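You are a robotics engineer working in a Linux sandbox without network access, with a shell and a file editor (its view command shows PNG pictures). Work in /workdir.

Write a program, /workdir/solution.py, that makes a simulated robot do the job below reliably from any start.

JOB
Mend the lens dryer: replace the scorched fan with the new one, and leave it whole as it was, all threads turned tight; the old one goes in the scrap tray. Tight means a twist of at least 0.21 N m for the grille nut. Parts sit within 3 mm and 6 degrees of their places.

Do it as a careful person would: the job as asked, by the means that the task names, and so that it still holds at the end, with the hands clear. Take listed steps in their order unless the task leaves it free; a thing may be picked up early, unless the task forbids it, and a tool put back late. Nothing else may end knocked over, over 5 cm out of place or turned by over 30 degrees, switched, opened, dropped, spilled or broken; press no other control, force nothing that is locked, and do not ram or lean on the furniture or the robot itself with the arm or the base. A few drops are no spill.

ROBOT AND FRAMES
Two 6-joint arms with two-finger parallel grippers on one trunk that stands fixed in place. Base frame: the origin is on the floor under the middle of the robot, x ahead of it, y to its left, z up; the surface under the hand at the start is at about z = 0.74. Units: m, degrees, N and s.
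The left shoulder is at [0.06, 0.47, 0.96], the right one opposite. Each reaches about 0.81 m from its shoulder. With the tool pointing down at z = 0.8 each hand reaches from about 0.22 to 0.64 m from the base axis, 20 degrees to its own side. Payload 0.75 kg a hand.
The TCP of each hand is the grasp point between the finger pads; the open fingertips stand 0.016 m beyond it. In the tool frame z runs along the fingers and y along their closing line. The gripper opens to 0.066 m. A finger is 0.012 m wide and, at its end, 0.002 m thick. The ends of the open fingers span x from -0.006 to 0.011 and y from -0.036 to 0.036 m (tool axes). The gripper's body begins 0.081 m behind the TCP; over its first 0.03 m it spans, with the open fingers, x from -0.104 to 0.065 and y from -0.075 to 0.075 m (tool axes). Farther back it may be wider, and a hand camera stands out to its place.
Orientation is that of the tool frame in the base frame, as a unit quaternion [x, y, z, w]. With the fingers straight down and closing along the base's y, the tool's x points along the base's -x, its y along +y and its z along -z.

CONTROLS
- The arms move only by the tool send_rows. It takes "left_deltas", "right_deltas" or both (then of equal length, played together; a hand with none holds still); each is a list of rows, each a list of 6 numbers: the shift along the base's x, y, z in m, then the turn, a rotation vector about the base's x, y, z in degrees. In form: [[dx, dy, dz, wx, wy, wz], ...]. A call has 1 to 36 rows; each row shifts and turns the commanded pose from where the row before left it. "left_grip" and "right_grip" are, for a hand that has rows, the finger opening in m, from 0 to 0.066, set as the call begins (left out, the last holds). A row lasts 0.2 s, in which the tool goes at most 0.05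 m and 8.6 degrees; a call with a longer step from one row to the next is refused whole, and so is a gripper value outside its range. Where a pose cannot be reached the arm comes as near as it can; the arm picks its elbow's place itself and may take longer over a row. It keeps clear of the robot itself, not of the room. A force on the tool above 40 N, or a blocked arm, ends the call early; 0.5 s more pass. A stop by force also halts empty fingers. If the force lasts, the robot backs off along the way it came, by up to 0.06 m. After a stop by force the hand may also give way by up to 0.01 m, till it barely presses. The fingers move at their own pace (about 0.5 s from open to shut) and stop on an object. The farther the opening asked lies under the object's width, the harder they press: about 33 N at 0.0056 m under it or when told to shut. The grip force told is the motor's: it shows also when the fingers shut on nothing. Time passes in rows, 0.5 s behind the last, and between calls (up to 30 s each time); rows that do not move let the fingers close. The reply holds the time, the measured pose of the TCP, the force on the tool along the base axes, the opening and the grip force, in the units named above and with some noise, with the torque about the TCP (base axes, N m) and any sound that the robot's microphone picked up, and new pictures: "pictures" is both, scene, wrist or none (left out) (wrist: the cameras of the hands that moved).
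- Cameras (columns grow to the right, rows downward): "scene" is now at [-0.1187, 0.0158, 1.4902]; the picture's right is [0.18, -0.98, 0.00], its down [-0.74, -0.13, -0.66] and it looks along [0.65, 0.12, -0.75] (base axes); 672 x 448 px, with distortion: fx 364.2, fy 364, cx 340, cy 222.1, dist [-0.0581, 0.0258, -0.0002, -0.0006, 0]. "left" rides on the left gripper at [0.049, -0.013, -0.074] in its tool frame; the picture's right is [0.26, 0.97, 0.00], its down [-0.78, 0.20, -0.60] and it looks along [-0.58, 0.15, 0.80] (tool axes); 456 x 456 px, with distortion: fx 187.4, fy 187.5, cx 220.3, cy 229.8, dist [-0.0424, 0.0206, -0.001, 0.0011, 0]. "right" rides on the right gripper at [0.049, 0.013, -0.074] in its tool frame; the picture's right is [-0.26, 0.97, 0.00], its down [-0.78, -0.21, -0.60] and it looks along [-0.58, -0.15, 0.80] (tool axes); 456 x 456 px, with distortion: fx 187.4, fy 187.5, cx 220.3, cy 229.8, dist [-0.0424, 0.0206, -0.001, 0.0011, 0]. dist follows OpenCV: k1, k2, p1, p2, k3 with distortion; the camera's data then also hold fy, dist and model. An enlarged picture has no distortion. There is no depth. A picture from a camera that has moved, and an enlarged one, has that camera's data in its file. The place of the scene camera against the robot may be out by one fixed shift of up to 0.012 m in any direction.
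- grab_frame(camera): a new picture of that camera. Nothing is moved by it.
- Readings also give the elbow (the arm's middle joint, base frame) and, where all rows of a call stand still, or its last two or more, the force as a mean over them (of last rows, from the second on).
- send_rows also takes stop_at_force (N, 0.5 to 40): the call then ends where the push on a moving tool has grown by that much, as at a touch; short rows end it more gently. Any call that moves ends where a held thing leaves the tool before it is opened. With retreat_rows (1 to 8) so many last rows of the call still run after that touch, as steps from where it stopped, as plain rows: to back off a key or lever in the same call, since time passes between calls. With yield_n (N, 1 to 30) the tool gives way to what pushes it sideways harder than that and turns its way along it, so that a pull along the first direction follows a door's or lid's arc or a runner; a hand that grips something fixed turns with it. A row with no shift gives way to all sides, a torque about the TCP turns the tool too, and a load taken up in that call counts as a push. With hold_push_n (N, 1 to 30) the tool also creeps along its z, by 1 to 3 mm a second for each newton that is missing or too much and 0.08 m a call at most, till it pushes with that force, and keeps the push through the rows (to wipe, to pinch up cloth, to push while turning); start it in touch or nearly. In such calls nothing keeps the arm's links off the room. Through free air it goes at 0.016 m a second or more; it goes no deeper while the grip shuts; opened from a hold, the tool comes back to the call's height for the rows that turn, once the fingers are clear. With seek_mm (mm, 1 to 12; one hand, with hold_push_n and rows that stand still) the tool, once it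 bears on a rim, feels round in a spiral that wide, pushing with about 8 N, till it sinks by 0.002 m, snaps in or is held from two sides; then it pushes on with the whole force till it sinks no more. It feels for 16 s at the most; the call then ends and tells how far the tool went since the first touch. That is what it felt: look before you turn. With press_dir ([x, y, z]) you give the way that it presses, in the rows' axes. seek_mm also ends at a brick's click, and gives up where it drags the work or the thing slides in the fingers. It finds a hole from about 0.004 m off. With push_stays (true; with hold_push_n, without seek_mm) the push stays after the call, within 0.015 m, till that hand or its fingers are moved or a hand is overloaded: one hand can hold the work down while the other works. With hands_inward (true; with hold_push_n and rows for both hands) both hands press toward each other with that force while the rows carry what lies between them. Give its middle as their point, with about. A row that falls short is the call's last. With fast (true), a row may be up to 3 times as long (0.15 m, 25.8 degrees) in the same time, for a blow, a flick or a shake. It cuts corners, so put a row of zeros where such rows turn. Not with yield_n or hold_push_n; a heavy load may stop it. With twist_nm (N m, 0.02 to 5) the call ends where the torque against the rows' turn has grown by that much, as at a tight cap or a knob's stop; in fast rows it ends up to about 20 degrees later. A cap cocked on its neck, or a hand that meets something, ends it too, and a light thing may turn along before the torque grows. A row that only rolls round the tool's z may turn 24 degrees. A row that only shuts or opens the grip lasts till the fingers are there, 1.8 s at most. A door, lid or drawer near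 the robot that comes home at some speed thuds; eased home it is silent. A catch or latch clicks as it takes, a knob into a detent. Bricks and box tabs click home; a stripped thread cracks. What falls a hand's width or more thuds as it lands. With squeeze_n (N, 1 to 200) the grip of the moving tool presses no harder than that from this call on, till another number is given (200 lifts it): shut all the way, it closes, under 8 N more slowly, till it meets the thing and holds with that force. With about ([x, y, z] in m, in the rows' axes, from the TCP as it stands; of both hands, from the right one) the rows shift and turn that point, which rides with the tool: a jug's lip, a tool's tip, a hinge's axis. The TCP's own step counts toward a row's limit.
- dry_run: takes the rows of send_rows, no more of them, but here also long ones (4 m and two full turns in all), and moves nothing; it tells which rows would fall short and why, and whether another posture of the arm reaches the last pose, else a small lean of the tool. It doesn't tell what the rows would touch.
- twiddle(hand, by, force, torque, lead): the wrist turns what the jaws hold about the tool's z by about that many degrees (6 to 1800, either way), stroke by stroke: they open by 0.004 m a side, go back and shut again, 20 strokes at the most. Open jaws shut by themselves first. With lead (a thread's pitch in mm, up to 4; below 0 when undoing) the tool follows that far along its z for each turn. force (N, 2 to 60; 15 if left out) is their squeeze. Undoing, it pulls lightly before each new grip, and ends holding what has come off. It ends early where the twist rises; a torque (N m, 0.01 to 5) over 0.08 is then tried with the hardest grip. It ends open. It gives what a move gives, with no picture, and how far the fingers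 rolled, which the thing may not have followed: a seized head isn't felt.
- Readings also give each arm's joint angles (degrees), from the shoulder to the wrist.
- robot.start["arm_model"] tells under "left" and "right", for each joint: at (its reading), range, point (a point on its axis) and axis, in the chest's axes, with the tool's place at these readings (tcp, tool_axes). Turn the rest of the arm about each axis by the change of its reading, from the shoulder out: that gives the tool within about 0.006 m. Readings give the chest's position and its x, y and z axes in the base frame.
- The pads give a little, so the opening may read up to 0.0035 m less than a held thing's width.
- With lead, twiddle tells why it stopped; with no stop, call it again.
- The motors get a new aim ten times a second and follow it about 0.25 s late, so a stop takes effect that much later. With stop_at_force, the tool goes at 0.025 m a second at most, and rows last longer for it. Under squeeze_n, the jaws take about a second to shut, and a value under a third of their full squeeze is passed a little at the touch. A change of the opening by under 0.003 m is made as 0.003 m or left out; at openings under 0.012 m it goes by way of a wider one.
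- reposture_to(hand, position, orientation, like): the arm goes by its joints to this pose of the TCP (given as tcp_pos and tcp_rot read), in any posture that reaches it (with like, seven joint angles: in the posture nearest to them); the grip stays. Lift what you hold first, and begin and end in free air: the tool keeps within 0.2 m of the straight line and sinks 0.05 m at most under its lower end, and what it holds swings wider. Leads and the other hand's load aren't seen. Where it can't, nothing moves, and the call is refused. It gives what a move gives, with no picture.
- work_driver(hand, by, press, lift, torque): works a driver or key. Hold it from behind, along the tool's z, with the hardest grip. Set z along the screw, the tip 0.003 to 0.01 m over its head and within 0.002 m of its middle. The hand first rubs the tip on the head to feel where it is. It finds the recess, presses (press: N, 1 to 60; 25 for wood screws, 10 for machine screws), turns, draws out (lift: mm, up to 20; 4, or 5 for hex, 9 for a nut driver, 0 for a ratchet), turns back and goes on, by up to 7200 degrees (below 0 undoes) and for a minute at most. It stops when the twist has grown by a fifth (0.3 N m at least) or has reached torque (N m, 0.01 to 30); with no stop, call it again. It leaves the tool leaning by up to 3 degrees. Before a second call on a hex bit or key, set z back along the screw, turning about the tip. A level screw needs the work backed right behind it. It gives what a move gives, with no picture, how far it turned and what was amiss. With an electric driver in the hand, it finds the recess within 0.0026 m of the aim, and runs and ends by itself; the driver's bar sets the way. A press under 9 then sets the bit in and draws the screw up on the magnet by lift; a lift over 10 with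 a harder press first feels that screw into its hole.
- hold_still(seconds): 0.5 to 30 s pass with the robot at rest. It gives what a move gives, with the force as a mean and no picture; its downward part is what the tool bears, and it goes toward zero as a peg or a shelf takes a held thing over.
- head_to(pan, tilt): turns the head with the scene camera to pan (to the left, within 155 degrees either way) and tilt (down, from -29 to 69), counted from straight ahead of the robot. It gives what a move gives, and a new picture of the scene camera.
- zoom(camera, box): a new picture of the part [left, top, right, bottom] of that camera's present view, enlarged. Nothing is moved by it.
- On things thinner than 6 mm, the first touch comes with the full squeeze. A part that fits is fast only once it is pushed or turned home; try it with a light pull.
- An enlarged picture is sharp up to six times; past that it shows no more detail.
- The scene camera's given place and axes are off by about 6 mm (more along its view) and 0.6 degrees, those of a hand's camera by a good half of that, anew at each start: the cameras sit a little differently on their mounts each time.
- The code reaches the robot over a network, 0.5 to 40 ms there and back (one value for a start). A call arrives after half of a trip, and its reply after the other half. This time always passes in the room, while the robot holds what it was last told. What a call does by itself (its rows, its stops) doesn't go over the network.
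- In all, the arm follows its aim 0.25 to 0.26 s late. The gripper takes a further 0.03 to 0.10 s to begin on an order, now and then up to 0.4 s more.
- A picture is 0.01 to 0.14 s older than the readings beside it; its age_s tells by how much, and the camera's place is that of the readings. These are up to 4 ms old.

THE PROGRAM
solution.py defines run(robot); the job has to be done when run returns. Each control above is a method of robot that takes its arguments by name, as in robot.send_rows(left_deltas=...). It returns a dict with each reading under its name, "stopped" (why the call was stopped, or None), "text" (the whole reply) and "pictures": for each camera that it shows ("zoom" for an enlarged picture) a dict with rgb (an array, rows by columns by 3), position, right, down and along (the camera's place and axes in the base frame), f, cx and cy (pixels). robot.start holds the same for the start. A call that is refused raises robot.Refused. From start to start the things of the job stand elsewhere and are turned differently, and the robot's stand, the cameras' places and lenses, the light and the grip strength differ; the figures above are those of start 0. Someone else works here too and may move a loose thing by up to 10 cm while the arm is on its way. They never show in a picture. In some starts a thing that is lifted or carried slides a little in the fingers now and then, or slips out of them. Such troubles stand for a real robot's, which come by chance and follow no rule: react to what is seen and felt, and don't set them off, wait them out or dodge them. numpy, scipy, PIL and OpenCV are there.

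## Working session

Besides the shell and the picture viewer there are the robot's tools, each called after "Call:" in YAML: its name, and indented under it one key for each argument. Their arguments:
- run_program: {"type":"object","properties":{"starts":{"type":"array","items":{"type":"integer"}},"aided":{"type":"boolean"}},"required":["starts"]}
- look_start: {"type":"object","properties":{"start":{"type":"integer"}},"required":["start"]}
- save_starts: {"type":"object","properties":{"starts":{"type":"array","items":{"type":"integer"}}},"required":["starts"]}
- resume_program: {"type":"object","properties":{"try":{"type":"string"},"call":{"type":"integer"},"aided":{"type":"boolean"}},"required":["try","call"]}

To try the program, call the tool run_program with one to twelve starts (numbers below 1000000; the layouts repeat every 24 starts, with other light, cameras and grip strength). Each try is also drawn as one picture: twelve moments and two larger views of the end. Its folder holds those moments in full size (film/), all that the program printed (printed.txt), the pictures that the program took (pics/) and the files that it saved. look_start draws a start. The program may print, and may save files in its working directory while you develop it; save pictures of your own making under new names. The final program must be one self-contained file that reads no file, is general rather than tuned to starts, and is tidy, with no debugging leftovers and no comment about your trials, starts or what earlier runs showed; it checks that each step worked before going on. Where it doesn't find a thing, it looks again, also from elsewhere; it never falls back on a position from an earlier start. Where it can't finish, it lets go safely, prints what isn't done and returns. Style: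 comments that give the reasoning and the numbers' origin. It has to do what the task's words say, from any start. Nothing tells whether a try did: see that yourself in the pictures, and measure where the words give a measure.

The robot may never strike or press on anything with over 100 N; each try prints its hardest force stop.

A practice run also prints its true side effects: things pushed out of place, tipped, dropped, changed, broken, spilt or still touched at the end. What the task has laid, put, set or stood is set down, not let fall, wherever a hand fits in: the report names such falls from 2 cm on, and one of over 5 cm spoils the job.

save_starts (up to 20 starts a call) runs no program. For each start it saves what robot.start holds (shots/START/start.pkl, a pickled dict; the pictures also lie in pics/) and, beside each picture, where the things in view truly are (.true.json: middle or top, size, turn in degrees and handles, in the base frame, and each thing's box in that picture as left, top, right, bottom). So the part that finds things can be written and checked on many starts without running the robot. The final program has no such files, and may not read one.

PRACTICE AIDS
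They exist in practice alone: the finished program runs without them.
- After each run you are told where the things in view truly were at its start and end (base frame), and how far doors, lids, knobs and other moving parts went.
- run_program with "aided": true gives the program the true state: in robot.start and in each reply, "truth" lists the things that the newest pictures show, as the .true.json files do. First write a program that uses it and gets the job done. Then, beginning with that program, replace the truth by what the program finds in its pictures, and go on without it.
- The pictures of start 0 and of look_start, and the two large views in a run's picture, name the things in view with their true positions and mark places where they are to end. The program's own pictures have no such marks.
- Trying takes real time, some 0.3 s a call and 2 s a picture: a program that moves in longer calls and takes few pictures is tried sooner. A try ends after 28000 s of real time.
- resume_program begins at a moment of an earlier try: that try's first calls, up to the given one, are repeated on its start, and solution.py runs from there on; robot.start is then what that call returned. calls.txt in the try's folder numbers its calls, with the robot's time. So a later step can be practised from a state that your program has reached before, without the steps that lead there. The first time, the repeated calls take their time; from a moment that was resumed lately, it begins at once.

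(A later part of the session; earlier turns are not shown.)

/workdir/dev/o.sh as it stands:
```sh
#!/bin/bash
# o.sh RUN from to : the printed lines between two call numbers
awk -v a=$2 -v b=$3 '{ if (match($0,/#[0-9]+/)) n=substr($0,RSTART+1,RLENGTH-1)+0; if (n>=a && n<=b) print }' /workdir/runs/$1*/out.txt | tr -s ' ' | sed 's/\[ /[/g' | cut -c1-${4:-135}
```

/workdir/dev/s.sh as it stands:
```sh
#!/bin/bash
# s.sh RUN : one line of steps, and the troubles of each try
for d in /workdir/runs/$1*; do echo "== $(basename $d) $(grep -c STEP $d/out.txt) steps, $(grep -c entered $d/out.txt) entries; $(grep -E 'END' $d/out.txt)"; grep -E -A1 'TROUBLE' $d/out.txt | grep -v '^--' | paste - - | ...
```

Call:
run_program:
  starts: [101,102,105,110,111,113,114,115,116,117,118,119]

```text
start 101: the program ran to its end; ended at 954 s after 651 calls; force stops 0; side effects: none; picture: runs/039_start101/film.png
truly, at the start (base frame, m): dryer base middle [0.34, 0.012, 0.795], turned -79.0 degrees; new fan middle [0.401, -0.159, 0.752], turned 111.0 degrees; fan shroud middle [0.34, 0.012, 0.794], turned -79.0 degrees; heater plate middle [0.34, 0.012, 0.815], turned -79.0 degrees; top grille middle [0.34, 0.012, 0.83], turned -79.0 degrees; grille nut middle [0.328, 0.071, 0.845], turned -79.0 degrees; grille nut middle [0.352, -0.047, 0.845], turned -79.0 degrees; scrap top [0.497, 0.39, 0.744], turned -90.0 degrees; scrap tray middle [0.497, 0.39, 0.752], turned -90.0 degrees; leaflet middle [0.65, 0.039, 0.873], turned -99.0 degrees
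truly, at the end (base frame, m): dryer base middle [0.34, 0.017, 0.795], turned -76.0 degrees; fan shroud middle [0.34, 0.016, 0.794], turned -76.0 degrees; heater plate middle [0.34, 0.016, 0.815], turned -76.0 degrees; top grille middle [0.34, 0.017, 0.83], turned -76.0 degrees; grille nut middle [0.325, 0.075, 0.845], turned 98.0 degrees; grille nut middle [0.354, -0.041, 0.845], turned -169.0 degrees; scorched fan middle [0.495, 0.386, 0.756], turned -34.0 degrees; scrap top [0.497, 0.39, 0.744], turned -90.0 degrees; yellow show sunglasses left temple middle [0.37, -0.621, 0.767], turned to -0.0 degrees (shut 88.0, open 0.0); show sunglasses middle [0.297, -0.69, 0.762], turned -90.0 degrees; scrap tray middle [0.497, 0.39, 0.752], turned -90.0 degrees; season sign middle [0.492, -0.69, 0.767], turned -90.0 degrees; yellow show sunglasses right temple middle [0.373, -0.759, 0.767], turned to 0.0 degrees (shut 88.0, open 0.0); small mirror middle [0.542, -0.69, 0.784], turned -90.0 degrees; sign holder middle [0.517, -0.69, 0.749], turned -90.0 degrees; teal show sunglasses left temple middle [0.32, -0.796, 0.766], turned to -0.0 degrees (shut 88.0, open 0.0)
truly, parts that move: yellow show sunglasses left temple turns from 88 (shut) to 0 (open) degrees: -0 at the start, -0 to -0 on the way, -0 at the end; pink show sunglasses left temple turns from 88 (shut) to 0 (open) degrees: -0 at the start, -0 to -0 on the way, -0 at the end; yellow show sunglasses right temple turns from 88 (shut) to 0 (open) degrees: 0 at the start, 0 to 0 on the way, 0 at the end; teal show sunglasses left temple turns from 88 (shut) to 0 (open) degrees: -0 at the start, -0 to -0 on the way, -0 at the end

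start 102: the program ran to its end; ended at 1002 s after 686 calls; force stops 0; side effects: none; picture: runs/039_start102/film.png
truly, at the start (base frame, m): dryer base middle [0.39, -0.041, 0.795], turned -67.0 degrees; new fan middle [0.555, -0.311, 0.752], turned 147.0 degrees; fan shroud middle [0.39, -0.041, 0.794], turned -67.0 degrees; heater plate middle [0.39, -0.041, 0.815], turned -67.0 degrees; top grille middle [0.39, -0.041, 0.83], turned -67.0 degrees; grille nut middle [0.367, 0.014, 0.845], turned -67.0 degrees; grille nut middle [0.413, -0.096, 0.845], turned -67.0 degrees; scrap top [0.547, 0.34, 0.744], turned -90.0 degrees; leaflet middle [0.663, -0.02, 0.873], turned -82.0 degrees; scrap tray middle [0.547, 0.34, 0.752], turned -90.0 degrees
truly, at the end (base frame, m): dryer base middle [0.388, -0.033, 0.795], turned -64.0 degrees; fan shroud middle [0.389, -0.034, 0.794], turned -64.0 degrees; heater plate middle [0.389, -0.034, 0.815], turned -64.0 degrees; top grille middle [0.388, -0.033, 0.83], turned -64.0 degrees; grille nut middle [0.362, 0.021, 0.845], turned -131.0 degrees; grille nut middle [0.415, -0.087, 0.845], turned -160.0 degrees; scorched fan middle [0.545, 0.341, 0.756], turned -8.0 degrees; scrap top [0.547, 0.34, 0.744], turned -90.0 degrees; yellow show sunglasses left temple middle [0.42, -0.671, 0.767], turned to -0.0 degrees (shut 88.0, open 0.0); show sunglasses middle [0.347, -0.74, 0.762], turned -90.0 degrees; scrap tray middle [0.547, 0.34, 0.752], turned -90.0 degrees; yellow show sunglasses right temple middle [0.423, -0.809, 0.767], turned to 0.0 degrees (shut 88.0, open 0.0); season sign middle [0.542, -0.74, 0.767], turned -90.0 degrees; teal show sunglasses left temple middle [0.37, -0.846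, 0.766], turned to -0.0 degrees (shut 88.0, open 0.0)
truly, parts that move: yellow show sunglasses left temple turns from 88 (shut) to 0 (open) degrees: -0 at the start, -0 to -0 on the way, -0 at the end; yellow show sunglasses right temple turns from 88 (shut) to 0 (open) degrees: 0 at the start, 0 to 0 on the way, 0 at the end; teal show sunglasses left temple turns from 88 (shut) to 0 (open) degrees: -0 at the start, -0 to -0 on the way, -0 at the end

start 105: the program ran to its end; ended at 920 s after 651 calls; force stops 0; side effects: none; picture: runs/039_start105/film.png
truly, at the start (base frame, m): dryer base middle [0.347, 0.027, 0.795], turned -64.0 degrees; new fan middle [0.399, -0.129, 0.752], turned 159.0 degrees; fan shroud middle [0.347, 0.027, 0.794], turned -64.0 degrees; heater plate middle [0.347, 0.027, 0.815], turned -64.0 degrees; top grille middle [0.347, 0.027, 0.83], turned -64.0 degrees; grille nut middle [0.321, 0.081, 0.845], turned -64.0 degrees; grille nut middle [0.374, -0.026, 0.845], turned -64.0 degrees; scrap top [0.447, 0.34, 0.744], turned -90.0 degrees; leaflet middle [0.638, -0.095, 0.873], turned -76.0 degrees; scrap tray middle [0.447, 0.34, 0.752], turned -90.0 degrees
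truly, at the end (base frame, m): dryer base middle [0.347, 0.025, 0.795], turned -65.0 degrees; fan shroud middle [0.347, 0.024, 0.794], turned -65.0 degrees; heater plate middle [0.347, 0.026, 0.815], turned -65.0 degrees; top grille middle [0.347, 0.026, 0.83], turned -65.0 degrees; grille nut middle [0.321, 0.079, 0.845], turned 100.0 degrees; grille nut middle [0.372, -0.029, 0.845], turned -118.0 degrees; scorched fan middle [0.447, 0.339, 0.756], turned -16.0 degrees; scrap top [0.447, 0.34, 0.744], turned -90.0 degrees; yellow show sunglasses left temple middle [0.32, -0.671, 0.767], turned to -0.0 degrees (shut 88.0, open 0.0); scrap tray middle [0.447, 0.34, 0.752], turned -90.0 degrees; show sunglasses middle [0.247, -0.74, 0.762], turned -90.0 degrees; season sign middle [0.442, -0.74, 0.767], turned -90.0 degrees; sign holder middle [0.467, -0.74, 0.749], turned -90.0 degrees; yellow show sunglasses right temple middle [0.323, -0.809, 0.767], turned to 0.0 degrees (shut 88.0, open 0.0); teal show sunglasses left temple middle [0.27, -0.846, 0.766], turned to -0.0 degrees (shut 88.0, open 0.0)
truly, parts that move: yellow show sunglasses left temple turns from 88 (shut) to 0 (open) degrees: -0 at the start, -0 to -0 on the way, -0 at the end; yellow show sunglasses right temple turns from 88 (shut) to 0 (open) degrees: 0 at the start, 0 to 0 on the way, 0 at the end; teal show sunglasses left temple turns from 88 (shut) to 0 (open) degrees: -0 at the start, -0 to -0 on the way, -0 at the end

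start 110: the program ran to its end; ended at 1212 s after 774 calls; force stops 0; side effects: none; picture: runs/039_start110/film.png
truly, at the start (base frame, m): dryer base middle [0.322, 0.099, 0.795], turned -96.0 degrees; new fan middle [0.33, -0.154, 0.752], turned 177.0 degrees; fan shroud middle [0.322, 0.099, 0.794], turned -96.0 degrees; heater plate middle [0.322, 0.099, 0.815], turned -96.0 degrees; top grille middle [0.322, 0.099, 0.83], turned -96.0 degrees; grille nut middle [0.328, 0.158, 0.845], turned -96.0 degrees; grille nut middle [0.315, 0.039, 0.845], turned -96.0 degrees; scrap top [0.447, 0.34, 0.744], turned -90.0 degrees; scrap tray middle [0.447, 0.34, 0.752], turned -90.0 degrees; leaflet middle [0.621, -0.153, 0.873], turned -81.0 degrees
truly, at the end (base frame, m): dryer base middle [0.309, 0.114, 0.795], turned -99.0 degrees; fan shroud middle [0.309, 0.114, 0.794], turned -99.0 degrees; heater plate middle [0.309, 0.114, 0.815], turned -99.0 degrees; top grille middle [0.309, 0.114, 0.83], turned -99.0 degrees; grille nut middle [0.318, 0.173, 0.845], turned 30.0 degrees; grille nut middle [0.3, 0.055, 0.845], turned 87.0 degrees; scorched fan middle [0.446, 0.342, 0.756], turned -43.0 degrees; scrap top [0.447, 0.34, 0.744], turned -90.0 degrees; yellow show sunglasses left temple middle [0.32, -0.671, 0.767], turned to -0.0 degrees (shut 88.0, open 0.0); scrap tray middle [0.447, 0.34, 0.752], turned -90.0 degrees; show sunglasses middle [0.247, -0.74, 0.762], turned -90.0 degrees; season sign middle [0.442, -0.74, 0.767], turned -90.0 degrees; sign holder middle [0.467, -0.74, 0.749], turned -90.0 degrees; yellow show sunglasses right temple middle [0.323, -0.809, 0.767], turned to 0.0 degrees (shut 88.0, open 0.0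); teal show sunglasses left temple middle [0.27, -0.846, 0.766], turned to -0.0 degrees (shut 88.0, open 0.0)
truly, parts that move: yellow show sunglasses left temple turns from 88 (shut) to 0 (open) degrees: -0 at the start, -0 to -0 on the way, -0 at the end; yellow show sunglasses right temple turns from 88 (shut) to 0 (open) degrees: 0 at the start, 0 to 0 on the way, 0 at the end; teal show sunglasses left temple turns from 88 (shut) to 0 (open) degrees: -0 at the start, -0 to -0 on the way, -0 at the end

start 111: the program ran to its end; ended at 945 s after 644 calls; force stops 0; side effects: none; picture: runs/039_start111/film.png
truly, at the start (base frame, m): dryer base middle [0.37, 0.061, 0.795], turned -84.0 degrees; new fan middle [0.336, -0.239, 0.752], turned 49.0 degrees; fan shroud middle [0.37, 0.061, 0.794], turned -84.0 degrees; heater plate middle [0.37, 0.061, 0.815], turned -84.0 degrees; top grille middle [0.37, 0.061, 0.83], turned -84.0 degrees; grille nut middle [0.364, 0.121, 0.845], turned -84.0 degrees; grille nut middle [0.376, 0.002, 0.845], turned -84.0 degrees; scrap top [0.447, 0.34, 0.744], turned -90.0 degrees; scrap tray middle [0.447, 0.34, 0.752], turned -90.0 degrees; leaflet middle [0.632, -0.167, 0.873], turned -84.0 degrees
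truly, at the end (base frame, m): dryer base middle [0.362, 0.067, 0.795], turned -85.0 degrees; fan shroud middle [0.362, 0.067, 0.794], turned -85.0 degrees; heater plate middle [0.362, 0.067, 0.815], turned -85.0 degrees; top grille middle [0.362, 0.067, 0.83], turned -85.0 degrees; grille nut middle [0.356, 0.127, 0.845], turned 49.0 degrees; grille nut middle [0.367, 0.007, 0.845], turned 133.0 degrees; scorched fan middle [0.444, 0.343, 0.756], turned -43.0 degrees; scrap top [0.447, 0.34, 0.744], turned -90.0 degrees; yellow show sunglasses left temple middle [0.32, -0.671, 0.767], turned to -0.0 degrees (shut 88.0, open 0.0); scrap tray middle [0.447, 0.34, 0.752], turned -90.0 degrees; show sunglasses middle [0.247, -0.74, 0.762], turned -90.0 degrees; small mirror middle [0.492, -0.74, 0.784], turned -90.0 degrees; sign holder middle [0.467, -0.74, 0.749], turned -90.0 degrees; yellow show sunglasses right temple middle [0.323, -0.809, 0.767], turned to 0.0 degrees (shut 88.0, open 0.0); teal show sunglasses left temple middle [0.27, -0.846, 0.766], turned to -0.0 degrees (shut 88.0, open 0.0)
truly, parts that move: yellow show sunglasses left temple turns from 88 (shut) to 0 (open) degrees: -0 at the start, -0 to -0 on the way, -0 at the end; yellow show sunglasses right temple turns from 88 (shut) to 0 (open) degrees: 0 at the start, 0 to 0 on the way, 0 at the end; teal show sunglasses left temple turns from 88 (shut) to 0 (open) degrees: -0 at the start, -0 to -0 on the way, -0 at the end

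start 113: the program ran to its end; ended at 1098 s after 719 calls; force stops 0; side effects: none; picture: runs/039_start113/film.png
truly, at the start (base frame, m): dryer base middle [0.364, 0.062, 0.795], turned -117.0 degrees; new fan middle [0.321, -0.242, 0.752], turned 171.0 degrees; fan shroud middle [0.364, 0.062, 0.794], turned -117.0 degrees; heater plate middle [0.364, 0.062, 0.815], turned -117.0 degrees; top grille middle [0.364, 0.062, 0.83], turned -117.0 degrees; grille nut middle [0.391, 0.115, 0.845], turned -117.0 degrees; grille nut middle [0.337, 0.008, 0.845], turned -117.0 degrees; scrap top [0.447, 0.34, 0.744], turned -90.0 degrees; scrap tray middle [0.447, 0.34, 0.752], turned -90.0 degrees; leaflet middle [0.65, -0.029, 0.873], turned -79.0 degrees
truly, at the end (base frame, m): dryer base middle [0.35, 0.052, 0.795], turned -111.0 degrees; new fan middle [0.351, 0.052, 0.794], turned 90.0 degrees; fan shroud middle [0.35, 0.052, 0.794], turned -111.0 degrees; heater plate middle [0.35, 0.052, 0.815], turned -111.0 degrees; top grille middle [0.35, 0.052, 0.83], turned -110.0 degrees; grille nut middle [0.372, 0.108, 0.845], turned 20.0 degrees; grille nut middle [0.329, -0.004, 0.845], turned 105.0 degrees; scorched fan middle [0.446, 0.341, 0.756], turned -42.0 degrees; scrap top [0.447, 0.34, 0.744], turned -90.0 degrees; yellow show sunglasses left temple middle [0.32, -0.671, 0.767], turned to -0.0 degrees (shut 88.0, open 0.0); scrap tray middle [0.447, 0.34, 0.752], turned -90.0 degrees; show sunglasses middle [0.247, -0.74, 0.762], turned -90.0 degrees; season sign middle [0.442, -0.74, 0.767], turned -90.0 degrees; sign holder middle [0.467, -0.74, 0.749], turned -90.0 degrees; yellow show sunglasses right temple middle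 [0.323, -0.809, 0.767], turned to 0.0 degrees (shut 88.0, open 0.0); teal show sunglasses left temple middle [0.27, -0.846, 0.766], turned to -0.0 degrees (shut 88.0, open 0.0)
truly, parts that move: yellow show sunglasses left temple turns from 88 (shut) to 0 (open) degrees: -0 at the start, -0 to -0 on the way, -0 at the end; yellow show sunglasses right temple turns from 88 (shut) to 0 (open) degrees: 0 at the start, 0 to 0 on the way, 0 at the end; teal show sunglasses left temple turns from 88 (shut) to 0 (open) degrees: -0 at the start, -0 to -0 on the way, -0 at the end

start 114: the program ran to its end; ended at 1035 s after 728 calls; force stops 0; side effects: none; picture: runs/039_start114/film.png
truly, at the start (base frame, m): dryer base middle [0.397, 0.038, 0.795], turned -80.0 degrees; new fan middle [0.495, -0.118, 0.752], turned -167.0 degrees; fan shroud middle [0.397, 0.038, 0.794], turned -80.0 degrees; heater plate middle [0.397, 0.038, 0.815], turned -80.0 degrees; top grille middle [0.397, 0.038, 0.83], turned -80.0 degrees; grille nut middle [0.386, 0.097, 0.845], turned -80.0 degrees; grille nut middle [0.407, -0.021, 0.845], turned -80.0 degrees; scrap top [0.547, 0.34, 0.744], turned -90.0 degrees; scrap tray middle [0.547, 0.34, 0.752], turned -90.0 degrees; leaflet middle [0.765, -0.025, 0.873], turned -99.0 degrees
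truly, at the end (base frame, m): dryer base middle [0.391, 0.036, 0.795], turned -83.0 degrees; fan shroud middle [0.391, 0.036, 0.794], turned -82.0 degrees; heater plate middle [0.392, 0.036, 0.815], turned -83.0 degrees; top grille middle [0.392, 0.036, 0.83], turned -83.0 degrees; grille nut middle [0.383, 0.095, 0.845], turned 92.0 degrees; grille nut middle [0.399, -0.024, 0.845], turned 135.0 degrees; scorched fan middle [0.546, 0.343, 0.756], turned -46.0 degrees; scrap top [0.547, 0.34, 0.744], turned -90.0 degrees; yellow show sunglasses left temple middle [0.42, -0.671, 0.767], turned to -0.0 degrees (shut 88.0, open 0.0); show sunglasses middle [0.347, -0.74, 0.762], turned -90.0 degrees; scrap tray middle [0.547, 0.34, 0.752], turned -90.0 degrees; yellow show sunglasses right temple middle [0.423, -0.809, 0.767], turned to 0.0 degrees (shut 88.0, open 0.0); season sign middle [0.542, -0.74, 0.767], turned -90.0 degrees
truly, parts that move: yellow show sunglasses left temple turns from 88 (shut) to 0 (open) degrees: -0 at the start, -0 to -0 on the way, -0 at the end; yellow show sunglasses right temple turns from 88 (shut) to 0 (open) degrees: 0 at the start, 0 to 0 on the way, 0 at the end; teal show sunglasses left temple turns from 88 (shut) to 0 (open) degrees: -0 at the start, -0 to -0 on the way, -0 at the end

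start 115: the program ran to its end; ended at 939 s after 679 calls; force stops 0; side effects: none; picture: runs/039_start115/film.png
truly, at the start (base frame, m): dryer base middle [0.363, 0.058, 0.795], turned -71.0 degrees; new fan middle [0.433, -0.128, 0.752], turned 128.0 degrees; fan shroud middle [0.362, 0.058, 0.794], turned -71.0 degrees; heater plate middle [0.362, 0.058, 0.815], turned -71.0 degrees; top grille middle [0.362, 0.058, 0.83], turned -71.0 degrees; grille nut middle [0.343, 0.115, 0.845], turned -71.0 degrees; grille nut middle [0.382, 0.001, 0.845], turned -71.0 degrees; scrap top [0.497, 0.34, 0.744], turned -90.0 degrees; scrap tray middle [0.497, 0.34, 0.752], turned -90.0 degrees; leaflet middle [0.664, 0.021, 0.873], turned -107.0 degrees
truly, at the end (base frame, m): dryer base middle [0.359, 0.072, 0.795], turned -66.0 degrees; fan shroud middle [0.358, 0.072, 0.794], turned -66.0 degrees; heater plate middle [0.359, 0.071, 0.815], turned -65.0 degrees; top grille middle [0.359, 0.071, 0.83], turned -65.0 degrees; grille nut middle [0.334, 0.126, 0.845], turned 111.0 degrees; grille nut middle [0.383, 0.017, 0.845], turned 150.0 degrees; scorched fan middle [0.497, 0.338, 0.756], turned -32.0 degrees; scrap top [0.497, 0.34, 0.744], turned -90.0 degrees; yellow show sunglasses left temple middle [0.37, -0.671, 0.767], turned to -0.0 degrees (shut 88.0, open 0.0); scrap tray middle [0.497, 0.34, 0.752], turned -90.0 degrees; show sunglasses middle [0.297, -0.74, 0.762], turned -90.0 degrees; yellow show sunglasses right temple middle [0.373, -0.809, 0.767], turned to 0.0 degrees (shut 88.0, open 0.0); small mirror middle [0.542, -0.74, 0.784], turned -90.0 degrees; teal show sunglasses left temple middle [0.32, -0.846,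 0.766], turned to -0.0 degrees (shut 88.0, open 0.0)
truly, parts that move: yellow show sunglasses left temple turns from 88 (shut) to 0 (open) degrees: -0 at the start, -0 to -0 on the way, -0 at the end; yellow show sunglasses right temple turns from 88 (shut) to 0 (open) degrees: 0 at the start, 0 to 0 on the way, 0 at the end; teal show sunglasses left temple turns from 88 (shut) to 0 (open) degrees: -0 at the start, -0 to -0 on the way, -0 at the end

start 116: the program ran to its end; ended at 904 s after 624 calls; force stops 0; side effects: none; picture: runs/039_start116/film.png
truly, at the start (base frame, m): dryer base middle [0.385, 0.1, 0.795], turned -91.0 degrees; new fan middle [0.379, -0.096, 0.752], turned 154.0 degrees; fan shroud middle [0.385, 0.1, 0.794], turned -91.0 degrees; heater plate middle [0.385, 0.1, 0.815], turned -91.0 degrees; top grille middle [0.385, 0.1, 0.83], turned -91.0 degrees; grille nut middle [0.386, 0.16, 0.845], turned -91.0 degrees; grille nut middle [0.384, 0.04, 0.845], turned -91.0 degrees; scrap top [0.447, 0.34, 0.744], turned -90.0 degrees; scrap tray middle [0.447, 0.34, 0.752], turned -90.0 degrees; leaflet middle [0.633, 0.023, 0.873], turned -80.0 degrees
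truly, at the end (base frame, m): dryer base middle [0.369, 0.1, 0.795], turned -90.0 degrees; fan shroud middle [0.369, 0.1, 0.794], turned -90.0 degrees; heater plate middle [0.369, 0.1, 0.815], turned -90.0 degrees; top grille middle [0.369, 0.1, 0.83], turned -90.0 degrees; grille nut middle [0.369, 0.16, 0.845], turned 143.0 degrees; grille nut middle [0.369, 0.04, 0.845], turned 63.0 degrees; scorched fan middle [0.444, 0.343, 0.756], turned -45.0 degrees; scrap top [0.447, 0.34, 0.744], turned -90.0 degrees; yellow show sunglasses left temple middle [0.32, -0.671, 0.767], turned to -0.0 degrees (shut 88.0, open 0.0); scrap tray middle [0.447, 0.34, 0.752], turned -90.0 degrees; show sunglasses middle [0.247, -0.74, 0.762], turned -90.0 degrees; season sign middle [0.442, -0.74, 0.767], turned -90.0 degrees; small mirror middle [0.492, -0.74, 0.784], turned -90.0 degrees; sign holder middle [0.467, -0.74, 0.749], turned -90.0 degrees; yellow show sunglasses right temple middle [0.323, -0.809, 0.767], turned to 0.0 degrees (shut 88.0, open 0.0); teal show sunglasses left temple middle [0.27, -0.846, 0.766], turned to -0.0 degrees (shut 88.0, open 0.0)
truly, parts that move: yellow show sunglasses left temple turns from 88 (shut) to 0 (open) degrees: -0 at the start, -0 to -0 on the way, -0 at the end; yellow show sunglasses right temple turns from 88 (shut) to 0 (open) degrees: 0 at the start, 0 to 0 on the way, 0 at the end; teal show sunglasses left temple turns from 88 (shut) to 0 (open) degrees: -0 at the start, -0 to -0 on the way, -0 at the end

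start 117: the program ran to its end; ended at 1088 s after 743 calls; force stops 0; side effects: none; picture: runs/039_start117/film.png
truly, at the start (base frame, m): dryer base middle [0.38, -0.003, 0.795], turned -63.0 degrees; new fan middle [0.44, -0.214, 0.752], turned 66.0 degrees; fan shroud middle [0.379, -0.003, 0.794], turned -63.0 degrees; heater plate middle [0.379, -0.003, 0.815], turned -63.0 degrees; top grille middle [0.379, -0.003, 0.83], turned -63.0 degrees; grille nut middle [0.352, 0.051, 0.845], turned -63.0 degrees; grille nut middle [0.407, -0.056, 0.845], turned -63.0 degrees; scrap top [0.547, 0.34, 0.744], turned -90.0 degrees; leaflet middle [0.672, -0.077, 0.873], turned -103.0 degrees
truly, at the end (base frame, m): dryer base middle [0.376, -0.004, 0.795], turned -67.0 degrees; new fan middle [0.376, -0.004, 0.794], turned 98.0 degrees; fan shroud middle [0.376, -0.004, 0.794], turned -68.0 degrees; heater plate middle [0.376, -0.004, 0.815], turned -67.0 degrees; top grille middle [0.376, -0.004, 0.83], turned -68.0 degrees; grille nut middle [0.353, 0.051, 0.845], turned 113.0 degrees; grille nut middle [0.399, -0.06, 0.845], turned -145.0 degrees; scorched fan middle [0.546, 0.339, 0.756], turned -15.0 degrees; scrap top [0.547, 0.34, 0.744], turned -90.0 degrees; yellow show sunglasses left temple middle [0.42, -0.671, 0.767], turned to -0.0 degrees (shut 88.0, open 0.0); show sunglasses middle [0.347, -0.74, 0.762], turned -90.0 degrees; scrap tray middle [0.547, 0.34, 0.752], turned -90.0 degrees; yellow show sunglasses right temple middle [0.423, -0.809, 0.767], turned to 0.0 degrees (shut 88.0, open 0.0); season sign middle [0.542, -0.74, 0.767], turned -90.0 degrees
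truly, parts that move: yellow show sunglasses left temple turns from 88 (shut) to 0 (open) degrees: -0 at the start, -0 to -0 on the way, -0 at the end; yellow show sunglasses right temple turns from 88 (shut) to 0 (open) degrees: 0 at the start, 0 to 0 on the way, 0 at the end; teal show sunglasses left temple turns from 88 (shut) to 0 (open) degrees: -0 at the start, -0 to -0 on the way, -0 at the end

start 118: the program ran to its end; ended at 954 s after 671 calls; force stops 0; side effects: none; picture: runs/039_start118/film.png
truly, at the start (base frame, m): dryer base middle [0.352, 0.048, 0.795], turned -30.0 degrees; new fan middle [0.401, -0.313, 0.752], turned 42.0 degrees; fan shroud middle [0.352, 0.048, 0.794], turned -30.0 degrees; heater plate middle [0.352, 0.048, 0.815], turned -30.0 degrees; top grille middle [0.352, 0.048, 0.83], turned -30.0 degrees; grille nut middle [0.3, 0.078, 0.845], turned -30.0 degrees; grille nut middle [0.404, 0.018, 0.845], turned -30.0 degrees; scrap top [0.447, 0.34, 0.744], turned -90.0 degrees; leaflet middle [0.581, 0.022, 0.873], turned -85.0 degrees; scrap tray middle [0.447, 0.34, 0.752], turned -90.0 degrees
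truly, at the end (base frame, m): dryer base middle [0.35, 0.076, 0.795], turned -18.0 degrees; fan shroud middle [0.35, 0.075, 0.794], turned -18.0 degrees; heater plate middle [0.349, 0.075, 0.815], turned -18.0 degrees; top grille middle [0.349, 0.075, 0.83], turned -18.0 degrees; grille nut middle [0.293, 0.094, 0.845], turned 124.0 degrees; grille nut middle [0.407, 0.057, 0.845], turned -157.0 degrees; scorched fan middle [0.446, 0.34, 0.756], turned 16.0 degrees; scrap top [0.447, 0.34, 0.744], turned -90.0 degrees; yellow show sunglasses left temple middle [0.32, -0.671, 0.767], turned to -0.0 degrees (shut 88.0, open 0.0); scrap tray middle [0.447, 0.34, 0.752], turned -90.0 degrees; show sunglasses middle [0.247, -0.74, 0.762], turned -90.0 degrees; season sign middle [0.442, -0.74, 0.767], turned -90.0 degrees; sign holder middle [0.467, -0.74, 0.749], turned -90.0 degrees; yellow show sunglasses right temple middle [0.323, -0.809, 0.767], turned to 0.0 degrees (shut 88.0, open 0.0); teal show sunglasses left temple middle [0.27, -0.846, 0.766], turned to -0.0 degrees (shut 88.0, open 0.0)
truly, parts that move: yellow show sunglasses left temple turns from 88 (shut) to 0 (open) degrees: -0 at the start, -0 to -0 on the way, -0 at the end; yellow show sunglasses right temple turns from 88 (shut) to 0 (open) degrees: 0 at the start, 0 to 0 on the way, 0 at the end; teal show sunglasses left temple turns from 88 (shut) to 0 (open) degrees: -0 at the start, -0 to -0 on the way, -0 at the end

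start 119: the program ran to its end; ended at 954 s after 672 calls; force stops 0; side effects: none; picture: runs/039_start119/film.png
truly, at the start (base frame, m): dryer base middle [0.366, -0.024, 0.795], turned -70.0 degrees; new fan middle [0.5, -0.299, 0.752], turned -39.0 degrees; fan shroud middle [0.366, -0.024, 0.794], turned -70.0 degrees; heater plate middle [0.366, -0.024, 0.815], turned -70.0 degrees; top grille middle [0.366, -0.024, 0.83], turned -70.0 degrees; grille nut middle [0.345, 0.032, 0.845], turned -70.0 degrees; grille nut middle [0.387, -0.08, 0.845], turned -70.0 degrees; scrap top [0.547, 0.34, 0.744], turned -90.0 degrees; scrap tray middle [0.547, 0.34, 0.752], turned -90.0 degrees
truly, at the end (base frame, m): dryer base middle [0.364, -0.023, 0.795], turned -72.0 degrees; fan shroud middle [0.363, -0.022, 0.794], turned -72.0 degrees; heater plate middle [0.363, -0.022, 0.815], turned -71.0 degrees; top grille middle [0.363, -0.022, 0.83], turned -71.0 degrees; grille nut middle [0.345, 0.034, 0.845], turned 104.0 degrees; grille nut middle [0.383, -0.079, 0.845], turned -153.0 degrees; scorched fan middle [0.549, 0.341, 0.756], turned -33.0 degrees; scrap top [0.547, 0.34, 0.744], turned -90.0 degrees; yellow show sunglasses left temple middle [0.42, -0.671, 0.767], turned to -0.0 degrees (shut 88.0, open 0.0); show sunglasses middle [0.347, -0.74, 0.762], turned -90.0 degrees; scrap tray middle [0.547, 0.34, 0.752], turned -90.0 degrees; yellow show sunglasses right temple middle [0.423, -0.809, 0.767], turned to 0.0 degrees (shut 88.0, open 0.0); season sign middle [0.542, -0.74, 0.767], turned -90.0 degrees; teal show sunglasses left temple middle [0.37, -0.846, 0.766], turned to -0.0 degrees (shut 88.0, open 0.0);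 small mirror middle [0.592, -0.739, 0.784], turned -90.0 degrees; sign holder middle [0.567, -0.74, 0.749], turned -90.0 degrees
truly, parts that move: yellow show sunglasses left temple turns from 88 (shut) to 0 (open) degrees: -0 at the start, -0 to -0 on the way, -0 at the end; yellow show sunglasses right temple turns from 88 (shut) to 0 (open) degrees: 0 at the start, 0 to 0 on the way, 0 at the end; teal show sunglasses left temple turns from 88 (shut) to 0 (open) degrees: -0 at the start, -0 to -0 on the way, -0 at the end
```

```bash
cd /workdir/dev; ./s.sh 039; grep -h twists ../runs/039*/out.txt | sed 's/.*\] \[/[/' | awk '{n=NF; print $(n-4),$(n-3),$(n-2),$(n-1),$n, "n="NF}'
```

```text
== 039_start101 23 steps, 6 entries; #650 END t952 True
#341  the heater plate is not where it was.
== 039_start102 23 steps, 6 entries; #685 END t1000 True
#448  the right arm was stopped: stopped in row 6 (right hand): the held thing left the tool; the commanded pose is now the measur
== 039_start105 21 steps, 7 entries; #650 END t918 True
== 039_start110 31 steps, 8 entries; #773 END t1210 True
#206  the heater plate does not come off.
#228  the heater plate does not come off.
#251  the heater plate does not come off.
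#441  the heater plate has not gone down to its place.
== 039_start111 21 steps, 6 entries; #643 END t943 True
== 039_start113 28 steps, 6 entries; #718 END t1097 True
#247  the fan shroud does not come off.
#277  the fan shroud does not come off.
#346  the new fan is not where it was.
== 039_start114 23 steps, 9 entries; #727 END t1034 True
#379  the heater plate is not where it was.
== 039_start115 21 steps, 6 entries; #678 END t937 True
== 039_start116 21 steps, 6 entries; #623 END t903 True
== 039_start117 25 steps, 7 entries; #742 END t1087 True
#391  the fan shroud has not gone down to its place.
== 039_start118 22 steps, 7 entries; #670 END t953 True
#202  the left hand did not get where it was sent.
== 039_start119 21 steps, 6 entries; #671 END t952 True
-0.04, 0.11, 0.25, 0.31, 0.24] n=15
0.2, 0.32, 0.31, 0.34, 0.4] n=8
0.2, 0.27, 0.26, 0.31, 0.36] n=10
0.07, 0.23, 0.29, 0.32, 0.36] n=8
0.26, 0.23, 0.3, 0.32, 0.38] n=12
0.04, -0.1, 0.06, 0.23, 0.47] n=7
0.23, 0.27, 0.28, 0.35, 0.34] n=11
[0.29, 0.31, 0.33, 0.38]   [0.29, 0.31, 0.33, 0.38] n=4
0.23, 0.33, 0.29, 0.36, 0.36] n=8awk: cmd. line:1: (FILENAME=- FNR=10) fatal: attempt to access field -1
```

```bash
cd /workdir/dev; grep twists ../runs/039*/out.txt | sed 's/..\/runs\/039_start//; s/\/out.txt: *twists//' | cut -c1-170
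```

```text
101 [0.07, 0.06, 0.06, 0.09] [0.12, 0.2, 0.2, 0.26, 0.25, 0.23, 0.19, 0.14, 0.11, 0.03, -0.04, 0.11, 0.25, 0.31, 0.24]  
101 [0.05, 0.11, 0.08, 0.09] [-0.09, 0.05, 0.24, 0.2, 0.32, 0.31, 0.34, 0.4]  
102 [0.07, 0.08, 0.09, 0.14] [0.14, 0.07, -0.1, 0.02, 0.17, 0.2, 0.27, 0.26, 0.31, 0.36]  
102 [0.07, 0.05, 0.06, 0.09] [0.13, 0.05, -0.04, 0.07, 0.23, 0.29, 0.32, 0.36]  
105 [0.02, 0.03, 0.09, 0.06] [0.11, 0.08, -0.03, 0.14, 0.21, 0.25, 0.25, 0.26, 0.23, 0.3, 0.32, 0.38]  
105 [0.06, 0.14, 0.11, 0.09] [0.13, 0.08, 0.04, -0.1, 0.06, 0.23, 0.47]  
110 [0.09, 0.1, 0.09, 0.12] [0.19, 0.17, -0.02, -0.02, 0.01, 0.19, 0.23, 0.27, 0.28, 0.35, 0.34]  
110 [0.13, 0.1, 0.06, 0.11] [0.29, 0.31, 0.33, 0.38]  
111 [0.06, 0.07, 0.06, 0.07] [0.15, 0.21, 0.21, 0.23, 0.33, 0.29, 0.36, 0.36]  
111 [0.09, 0.03, 0.06, 0.07] [0.23, 0.33, 0.37]  
113 [0.09, 0.11, 0.09, 0.07] [0.23, 0.25, 0.3, 0.38]  
113 [0.08, 0.08, 0.06, 0.09] [-0.01, 0.06, 0.21, 0.26, 0.32, 0.36]  
114 [0.08, 0.09, 0.07, 0.09] [0.18, 0.29, 0.26, 0.27, 0.29, 0.34, 0.34]  
114 [0.11, 0.1, 0.09, 0.08] [0.28, 0.27, 0.23, 0.21, 0.16, 0.17, 0.11, 0.01, -0.09, 0.11, 0.23, 0.33, 0.42]  
115 [0.07, 0.1, 0.12, 0.09] [0.21, 0.23, 0.25, 0.3, 0.35, 0.37]  
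115 [0.07, 0.04, 0.08, 0.13] [0.24, 0.3, 0.3, 0.37]  
116 [0.08, 0.05, 0.1, 0.07] [0.23, 0.26, 0.3, 0.33, 0.4]  
116 [0.07, 0.07, 0.07, 0.04] [0.29, 0.31, 0.21, 0.22, 0.18, -0.1, 0.07, 0.05, 0.13, 0.21, 0.29, 0.32, 0.44]  
117 [0.12, 0.12, 0.09, 0.12] [0.15, 0.22, 0.21, 0.25, 0.29, 0.35, 0.35]  
117 [0.08, 0.1, 0.09, 0.07] [0.36, 0.39]  
118 [0.06, 0.07, 0.05, 0.1] [0.25, 0.3, 0.32, 0.35]  
118 [0.1, 0.1, 0.05, 0.05] [0.19, 0.26, 0.24, 0.32, 0.29, 0.24, 0.28, 0.22, 0.19, 0.13, 0.07, -0.0, 0.11, 0.33]  
119 [0.08, 0.1, 0.03, 0.04] [0.19, 0.22, 0.27, 0.34, 0.31, 0.36]  
119 [0.11, -0.0, 0.06, 0.05] [0.05, -0.03, 0.07, 0.24, 0.26, 0.31, 0.39]  
```

```bash
cd /workdir/dev; ./o.sh 039_start110 190 275 150; echo; ./o.sh 039_start113 228 300 150
```

```text
 #192 see top grille 0.84/136 [588.5 198.0 -1.5] y82.9 tilt [-0.2 -0.7] 
#192 STEP pick_up heater plate t327
 #194 see dryer 0.90/287 [327.4 89.5 -1.1] y82.4 tilt [0.2 0.5] 
 #196 see dryer 0.93/278 [327.1 89.1 -0.8] y82.4 tilt [0.1 0.6] 
 #202 gripped l [333.7 144.3 826.9] tilt [-0.0 -0.9] az -97.3 F [1.1 -2.0 -0.6] Tz 0.05 w 23.1
 #203 draw l [333.5 145.1 837.8] tilt [-0.0 -0.8] az -97.1 F [2.6 -2.1 -6.9] Tz 0.04 w 23.1
 #204 draw l [333.2 145.9 851.0] tilt [-0.1 -0.6] az -97.1 F [0.5 0.0 -4.5] Tz 0.03 w 24.9
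 #205 draw l [330.3 148.7 852.1] tilt [-1.0 0.3] az -96.6 F [2.5 -3.4 -17.3] Tz 0.29 w 23.1
 #206 held heater plate 0.90/62 pad at [-1.1 -0.6 1.4] [-0.3 4.2 -1.2] org [-54.9 1.0 26.0] ax [-4.5 -0.2]
 #206 see dryer 0.87/153 [324.8 92.1 0.2] y83.7 tilt [0.1 0.1] 
 #206 drawn [2.0 0.3 12.6 1.5 1.2 22.8] tilt [-4.9 -0.7] F [2.5 -3.4 -17.3] w23.1
#206 TROUBLE
Trouble: the heater plate does not come off.
 #208 sink l [330.3 149.1 852.6] tilt [-1.0 0.4] az -96.7 F [1.4 -2.0 -8.3] Tz 0.13 w 23.1
 #209 sink l [330.6 149.2 852.3] tilt [-1.0 0.3] az -96.9 F [2.3 -1.4 1.3] Tz 0.12 w 23.1
find dryer (279, 0.5, array([-0.4, 2.5]))
find scrap tray (186, 0.97, array([-0.3, 0.3]))
find new fan (130, 0.98, array([0.0, 0.1]))
find top grille (240, 0.99, array([-0.3, 0.3]))
find first grille nut (144, 0.9, array([-0.2, 0.0]))
find second grille nut (152, 0.94, array([0.5, -0.4]))
#214 STEP locate heater plate t352
 #216 see dryer 0.37/156 [324.9 93.3 -0.3] y83.7 tilt [0.1 0.2] 
 lift 16.70 cant -3.7 (0.96) [0.1 -0.0] heater plate
 confirm 65 0.97/198 0.88/190
 #220 located heater plate [325.4 94.0 834.1] axis [1.0 -9.0 99.6] True 
#220 STEP pick_up heater plate t398
 #223 see heater plate 0.95/142 [325.1 94.3 86.1] y83.9 tilt [0.2 -4.5] 
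 #226 gripped l [330.6 146.2 850.9] tilt [-0.5 4.7] az -96.1 F [1.8 -0.7 0.5] Tz -0.02 w 23.1
 #227 draw l [329.4 147.0 852.9] tilt [-1.1 5.1] az -96.0 F [2.3 -2.8 -16.5] Tz 0.25 w 23.1
 #228 held heater plate 0.95/71 pad at [-0.3 0.2 0.5] [-0.2 0.4 0.2] org [-54.3 0.3 21.4] ax [-0.4 -0.5]
 #228 see dryer 0.88/142 [323.5 94.6 0.4] y83.3 tilt [0.0 0.0] 
 #228 drawn [0.7 -0.5 13.0 0.2 0.4 24.1] tilt [-5.3 -1.2] F [2.3 -2.8 -16.5] w23.1
#228 TROUBLE
Trouble: the heater plate does not come off.
 #230 sink l [329.2 147.3 853.4] tilt [-1.2 5.1] az -96.0 F [3.0 -2.2 -7.6] Tz 0.16 w 23.1
 #231 sink l [329.5 148.2 852.5] tilt [-1.1 5.1] az -96.0 F [1.3 -1.1 -0.7] Tz 0.09 w 23.1
find dryer (267, 0.48, array([-0.8, 1.8]))
find scrap tray (186, 0.97, array([-0.0, -0.1]))
find new fan (129, 0.98, array([-0.1, 0.1]))
find top grille (241, 1.0, array([-0.0, 0.0]))
find first grille nut (147, 0.92, array([0.2, -0.1]))
find second grille nut (153, 0.94, array([-0.1, -0.0]))
#236 STEP locate heater plate t422
 #238 see dryer 0.40/165 [323.9 95.4 -0.4] y83.8 tilt [0.1 0.1] 
 lift 17.61 cant -3.9 (0.94) [-0.0 0.1] heater plate
 confirm 64 0.94/200 0.88/184
 #242 located heater plate [324.2 96.1 835.2] axis [2.4 -9.2 99.5] True 
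#242 STEP pick_up heater plate t468
 #245 see heater plate 0.95/138 [323.8 96.7 87.1] y83.9 tilt [1.0 -4.8] 
 #248 gripped l [329.9 150.0 852.2] tilt [-1.0 4.8] az -96.1 F [0.5 0.5 0.1] Tz 0.06 w 23.1
 #249 draw l [328.0 151.2 853.6] tilt [-1.8 5.3] az -95.7 F [1.8 -3.4 -15.5] Tz 0.33 w 23.1
 #250 draw l [325.8 153.5 860.3] tilt [-2.5 6.2] az -95.8 F [2.1 -3.3 -19.3] Tz 0.13 w 23.1
 #251 held heater plate 0.91/68 pad at [-0.8 0.5 0.7] [-0.4 1.8 -0.0] org [-56.0 0.7 23.1] ax [-1.8 -0.4]
 #251 see dryer 0.69/108 [320.0 102.6 0.7] y83.1 tilt [-0.0 -0.1] 
 #251 drawn [-1.3 -1.3 15.0 -2.4 1.0 30.7] tilt [-7.5 -2.9] F [2.1 -3.3 -19.3] w23.1
#251 TROUBLE
Trouble: the heater plate does not come off.
 #253 sink l [325.9 153.6 861.3] tilt [-2.4 6.2] az -95.8 F [1.7 -1.8 -10.1] Tz 0.20 w 23.1
 #254 sink l [326.4 154.3 860.8] tilt [-2.3 6.2] az -95.9 F [1.1 -0.6 -4.4] Tz 0.17 w 23.1
find dryer (361, 0.64, array([-0.6, 2.7]))
find scrap tray (186, 0.97, array([-0.1, 0.1]))
find new fan (129, 0.98, array([0.1, -0.0]))
find top grille (240, 0.99, array([0.1, 0.0]))
find first grille nut (147, 0.92, array([0.1, 0.1]))
find second grille nut (153, 0.94, array([0.1, 0.2]))
#259 STEP locate heater plate t494
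 #261 see dryer 0.37/152 [320.4 104.1 -0.4] y83.6 tilt [0.1 0.2] 
 lift -1.56 cant 1.1 (0.95) [0.1 -0.4] heater plate
#261 STEP pick_up heater plate t503
 #263 see dryer 0.87/292 [320.5 104.2 -1.1] y83.8 tilt [0.2 0.4] 
 #265 see dryer 0.95/286 [320.2 103.6 -0.9] y83.8 tilt [0.2 0.6] 
 #268 gripped l [326.2 157.9 827.1] tilt [-0.3 -0.6] az -96.5 F [-1.5 0.7 -0.2] Tz 0.03 w 23.1
 #269 draw l [326.2 157.8 837.3] tilt [-0.5 -0.5] az -96.5 F [-0.6 -0.1 -6.0] Tz 0.11 w 23.1
 #270 draw l [326.2 157.9 849.2] tilt [-0.5 -0.5] az -96.4 F [-0.2 0.6 -5.9] Tz 0.04 w 23.1
 #271 draw l [326.2 158.8 861.6] tilt [-0.3 -0.6] az -96.3 F [1.1 0.2 -6.0] Tz -0.08 w 23.1
 #272 draw l [326.3 158.8 873.5] tilt [-0.3 -0.5] az -96.2 F [-0.2 -1.0 -5.2] Tz -0.06 w 23.1
 #273 held heater plate 0.95/70 pad at [-0.3 0.4 -0.4] [-0.6 0.3 0.1] org [-54.0 0.7 20.5] ax [-0.3 -0.8]
 #273 see dryer 0.87/166 [320.4 103.8 -0.3] y83.7 tilt [0.0 0.2] 
 #273 drawn [0.8 -1.0 46.0 0.8 -0.3 45.8] tilt [0.1 0.6] F [-0.2 -1.0 -5.2] w23.1
#273 STEP put_down heater plate t514
find scrap tray (155, 0.81, array([-0.5, -0.7]))
find new fan (131, 0.99, array([-0.1, -0.1]))
find top grille None
find first grille nut (146, 0.91, array([-0.1, 0.0]))
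find second grille nut None

 #228 sink r [277.6 -148.7 761.7] tilt [0.2 -0.2] az 65.3 F [-1.4 -0.8 4.3] Tz 0.07 w 23.4
 #229 sink r [276.9 -149.3 759.7] tilt [0.0 -0.4] az 65.2 F [-3.4 -3.6 6.6] Tz 0.12 w 23.4
 #230 sink r [277.0 -149.1 759.5] tilt [0.0 -0.4] az 65.2 F [-4.2 -4.7 14.6] Tz 0.12 w 23.4
 laid at -4.2
 #233 see heater plate 0.88/156 [298.7 -102.2 -1.1] y65.4 tilt [-0.2 -0.6] 
#233 STEP pick_up fan shroud t366
 #235 see dryer 0.94/387 [352.9 74.4 -1.1] y65.5 tilt [0.0 -0.2] 
 #237 see dryer 0.90/368 [352.9 74.8 -0.2] y65.5 tilt [-0.0 -0.3] 
 #242 gripped r [330.7 25.4 806.7] tilt [0.1 0.1] az 65.4 F [-5.5 -9.2 -0.8] Tz 0.00 w 23.0
 #243 draw r [330.2 25.1 815.3] tilt [-0.0 0.1] az 65.4 F [0.3 0.5 -4.4] Tz 0.03 w 23.0
 #244 draw r [330.6 25.5 827.0] tilt [-0.1 0.0] az 65.4 F [0.4 -0.5 -4.0] Tz 0.03 w 23.0
 #245 draw r [330.8 25.6 830.9] tilt [-0.1 -0.0] az 65.4 F [3.2 6.0 -10.7] Tz -0.10 w 23.0
 #246 draw r [329.2 22.4 833.7] tilt [-0.5 -1.0] az 65.5 F [3.6 6.6 -16.5] Tz -0.09 w 23.0
 #247 held fan shroud 0.75/171 pad at [0.5 -0.4 1.2] [-0.4 2.5 -0.2] org [-52.7 0.1 30.5] ax [-2.3 -0.5]
 #247 see dryer 0.95/107 [350.9 70.7 0.6] y65.5 tilt [-0.0 -0.0] 
 #247 drawn [-0.7 -0.5 25.2 -1.0 0.1 17.9] tilt [3.5 -0.6] F [3.6 6.6 -16.5] w23.0
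#247 TROUBLE
Trouble: the fan shroud does not come off.
 #249 sink r [328.9 21.9 833.9] tilt [-0.6 -1.0] az 65.5 F [8.9 13.3 -9.0] Tz 0.03 w 23.0
 #250 sink r [328.6 21.7 833.6] tilt [-0.6 -1.1] az 65.5 F [5.5 8.1 -4.7] Tz 0.00 w 23.0
find dryer (234, 0.7, array([-1.1, 0.0]))
find scrap tray (166, 0.86, array([-0.4, -0.3]))
find new fan (128, 0.97, array([0.1, 0.1]))
find heater plate (185, 0.75, array([6.4, 0.6]))
find top grille (233, 1.0, array([0.4, -0.2]))
find first grille nut (144, 0.86, array([0.2, 0.2]))
find second grille nut (139, 0.83, array([0.0, 0.0]))
#255 STEP locate fan shroud t391
 #257 see dryer 0.52/157 [350.6 69.9 -0.2] y65.5 tilt [-0.0 -0.0] 
 lift 19.35 cant 2.3 (0.87) [0.3 -0.4] fan shroud
 confirm 65 0.94/249 0.91/279
 #262 located fan shroud [350.8 69.5 815.9] axis [0.0 4.8 99.9] True 
#262 STEP pick_up fan shroud t446
 #266 see fan shroud 0.88/261 [350.7 69.6 60.9] y65.6 tilt [1.0 2.6] 
 #273 gripped r [328.2 21.3 831.0] tilt [-1.7 -2.4] az 65.9 F [2.5 7.5 1.4] Tz -0.07 w 23.0
 #274 draw r [327.1 19.2 834.2] tilt [-2.2 -3.1] az 65.9 F [-1.9 -2.7 -14.0] Tz -0.02 w 23.0
 #275 draw r [325.8 16.9 839.5] tilt [-2.7 -4.1] az 65.9 F [-0.5 -0.1 -15.9] Tz -0.02 w 23.0
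 #276 draw r [325.1 15.3 843.5] tilt [-3.1 -4.6] az 65.9 F [3.9 6.2 -18.3] Tz 0.03 w 23.0
 #277 held fan shroud 0.65/159 pad at [-0.0 0.3 -0.5] [-1.1 0.9 0.1] org [-54.6 -0.5 27.8] ax [-0.8 -0.3]
 #277 see dryer 0.66/67 [348.2 62.3 0.1] y60.7 tilt [-0.0 -0.1] 
 #277 drawn [-0.0 -3.3 37.2 -1.2 6.7 23.9] tilt [6.4 -0.7] F [3.9 6.2 -18.3] w23.0
#277 TROUBLE
Trouble: the fan shroud does not come off.
 #279 sink r [325.2 15.5 844.0] tilt [-3.0 -4.6] az 65.9 F [10.1 16.8 -10.9] Tz -0.04 w 23.0
 #280 sink r [324.8 15.0 843.2] tilt [-2.8 -4.4] az 65.9 F [7.6 11.9 -6.4] Tz 0.01 w 23.0
find dryer (211, 0.63, array([-3.1, -1.9]))
find scrap tray (161, 0.84, array([0.3, 0.2]))
find new fan (128, 0.97, array([-0.0, -0.0]))
find heater plate (168, 0.7, array([-0.0, 0.5]))
find top grille (232, 1.0, array([-0.0, -0.1]))
find first grille nut (145, 0.87, array([0.1, 0.1]))
find second grille nut (141, 0.84, array([0.0, 0.0]))
#285 STEP locate fan shroud t484
 #287 see dryer 0.57/172 [344.6 59.1 -0.8] y65.7 tilt [0.1 0.1] 
 lift -0.20 cant -0.7 (0.96) [0.2 -0.3] fan shroud
#287 STEP pick_up fan shroud t496
 #289 see dryer 0.93/384 [344.9 59.1 -0.9] y65.6 tilt [0.1 -0.0] 
 #291 see dryer 0.91/375 [344.6 59.8 -0.0] y65.6 tilt [0.1 -0.2] 
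 #294 gripped r [323.0 10.1 805.9] tilt [-0.2 0.2] az 65.3 F [-1.6 -0.6 0.4] Tz -0.08 w 23.0
 #295 draw r [323.1 10.2 815.0] tilt [-0.5 -0.3] az 65.3 F [-1.1 0.0 -5.8] Tz -0.04 w 23.0
 #296 draw r [323.1 10.2 826.3] tilt [-0.5 -0.2] az 65.2 F [-0.4 -0.6 -4.2] Tz -0.01 w 23.0
 #297 draw r [323.2 10.3 837.7] tilt [-0.5 -0.2] az 65.3 F [4.8 7.4 -4.7] Tz 0.10 w 23.0
 #298 draw r [323.2 10.1 851.6] tilt [-0.2 0.4] az 65.2 F [0.7 2.3 -3.6] Tz 0.10 w 23.0
 #299 draw r [323.3 9.5 864.0] tilt [-0.2 0.4] az 65.1 F [-0.8 -0.2 -5.9] Tz 0.12 w 23.0
 #300 draw r [323.0 9.0 875.1] tilt [-0.2 0.3] az 65.0 F [0.5 0.5 -5.4] Tz 0.07 w 23.0
```

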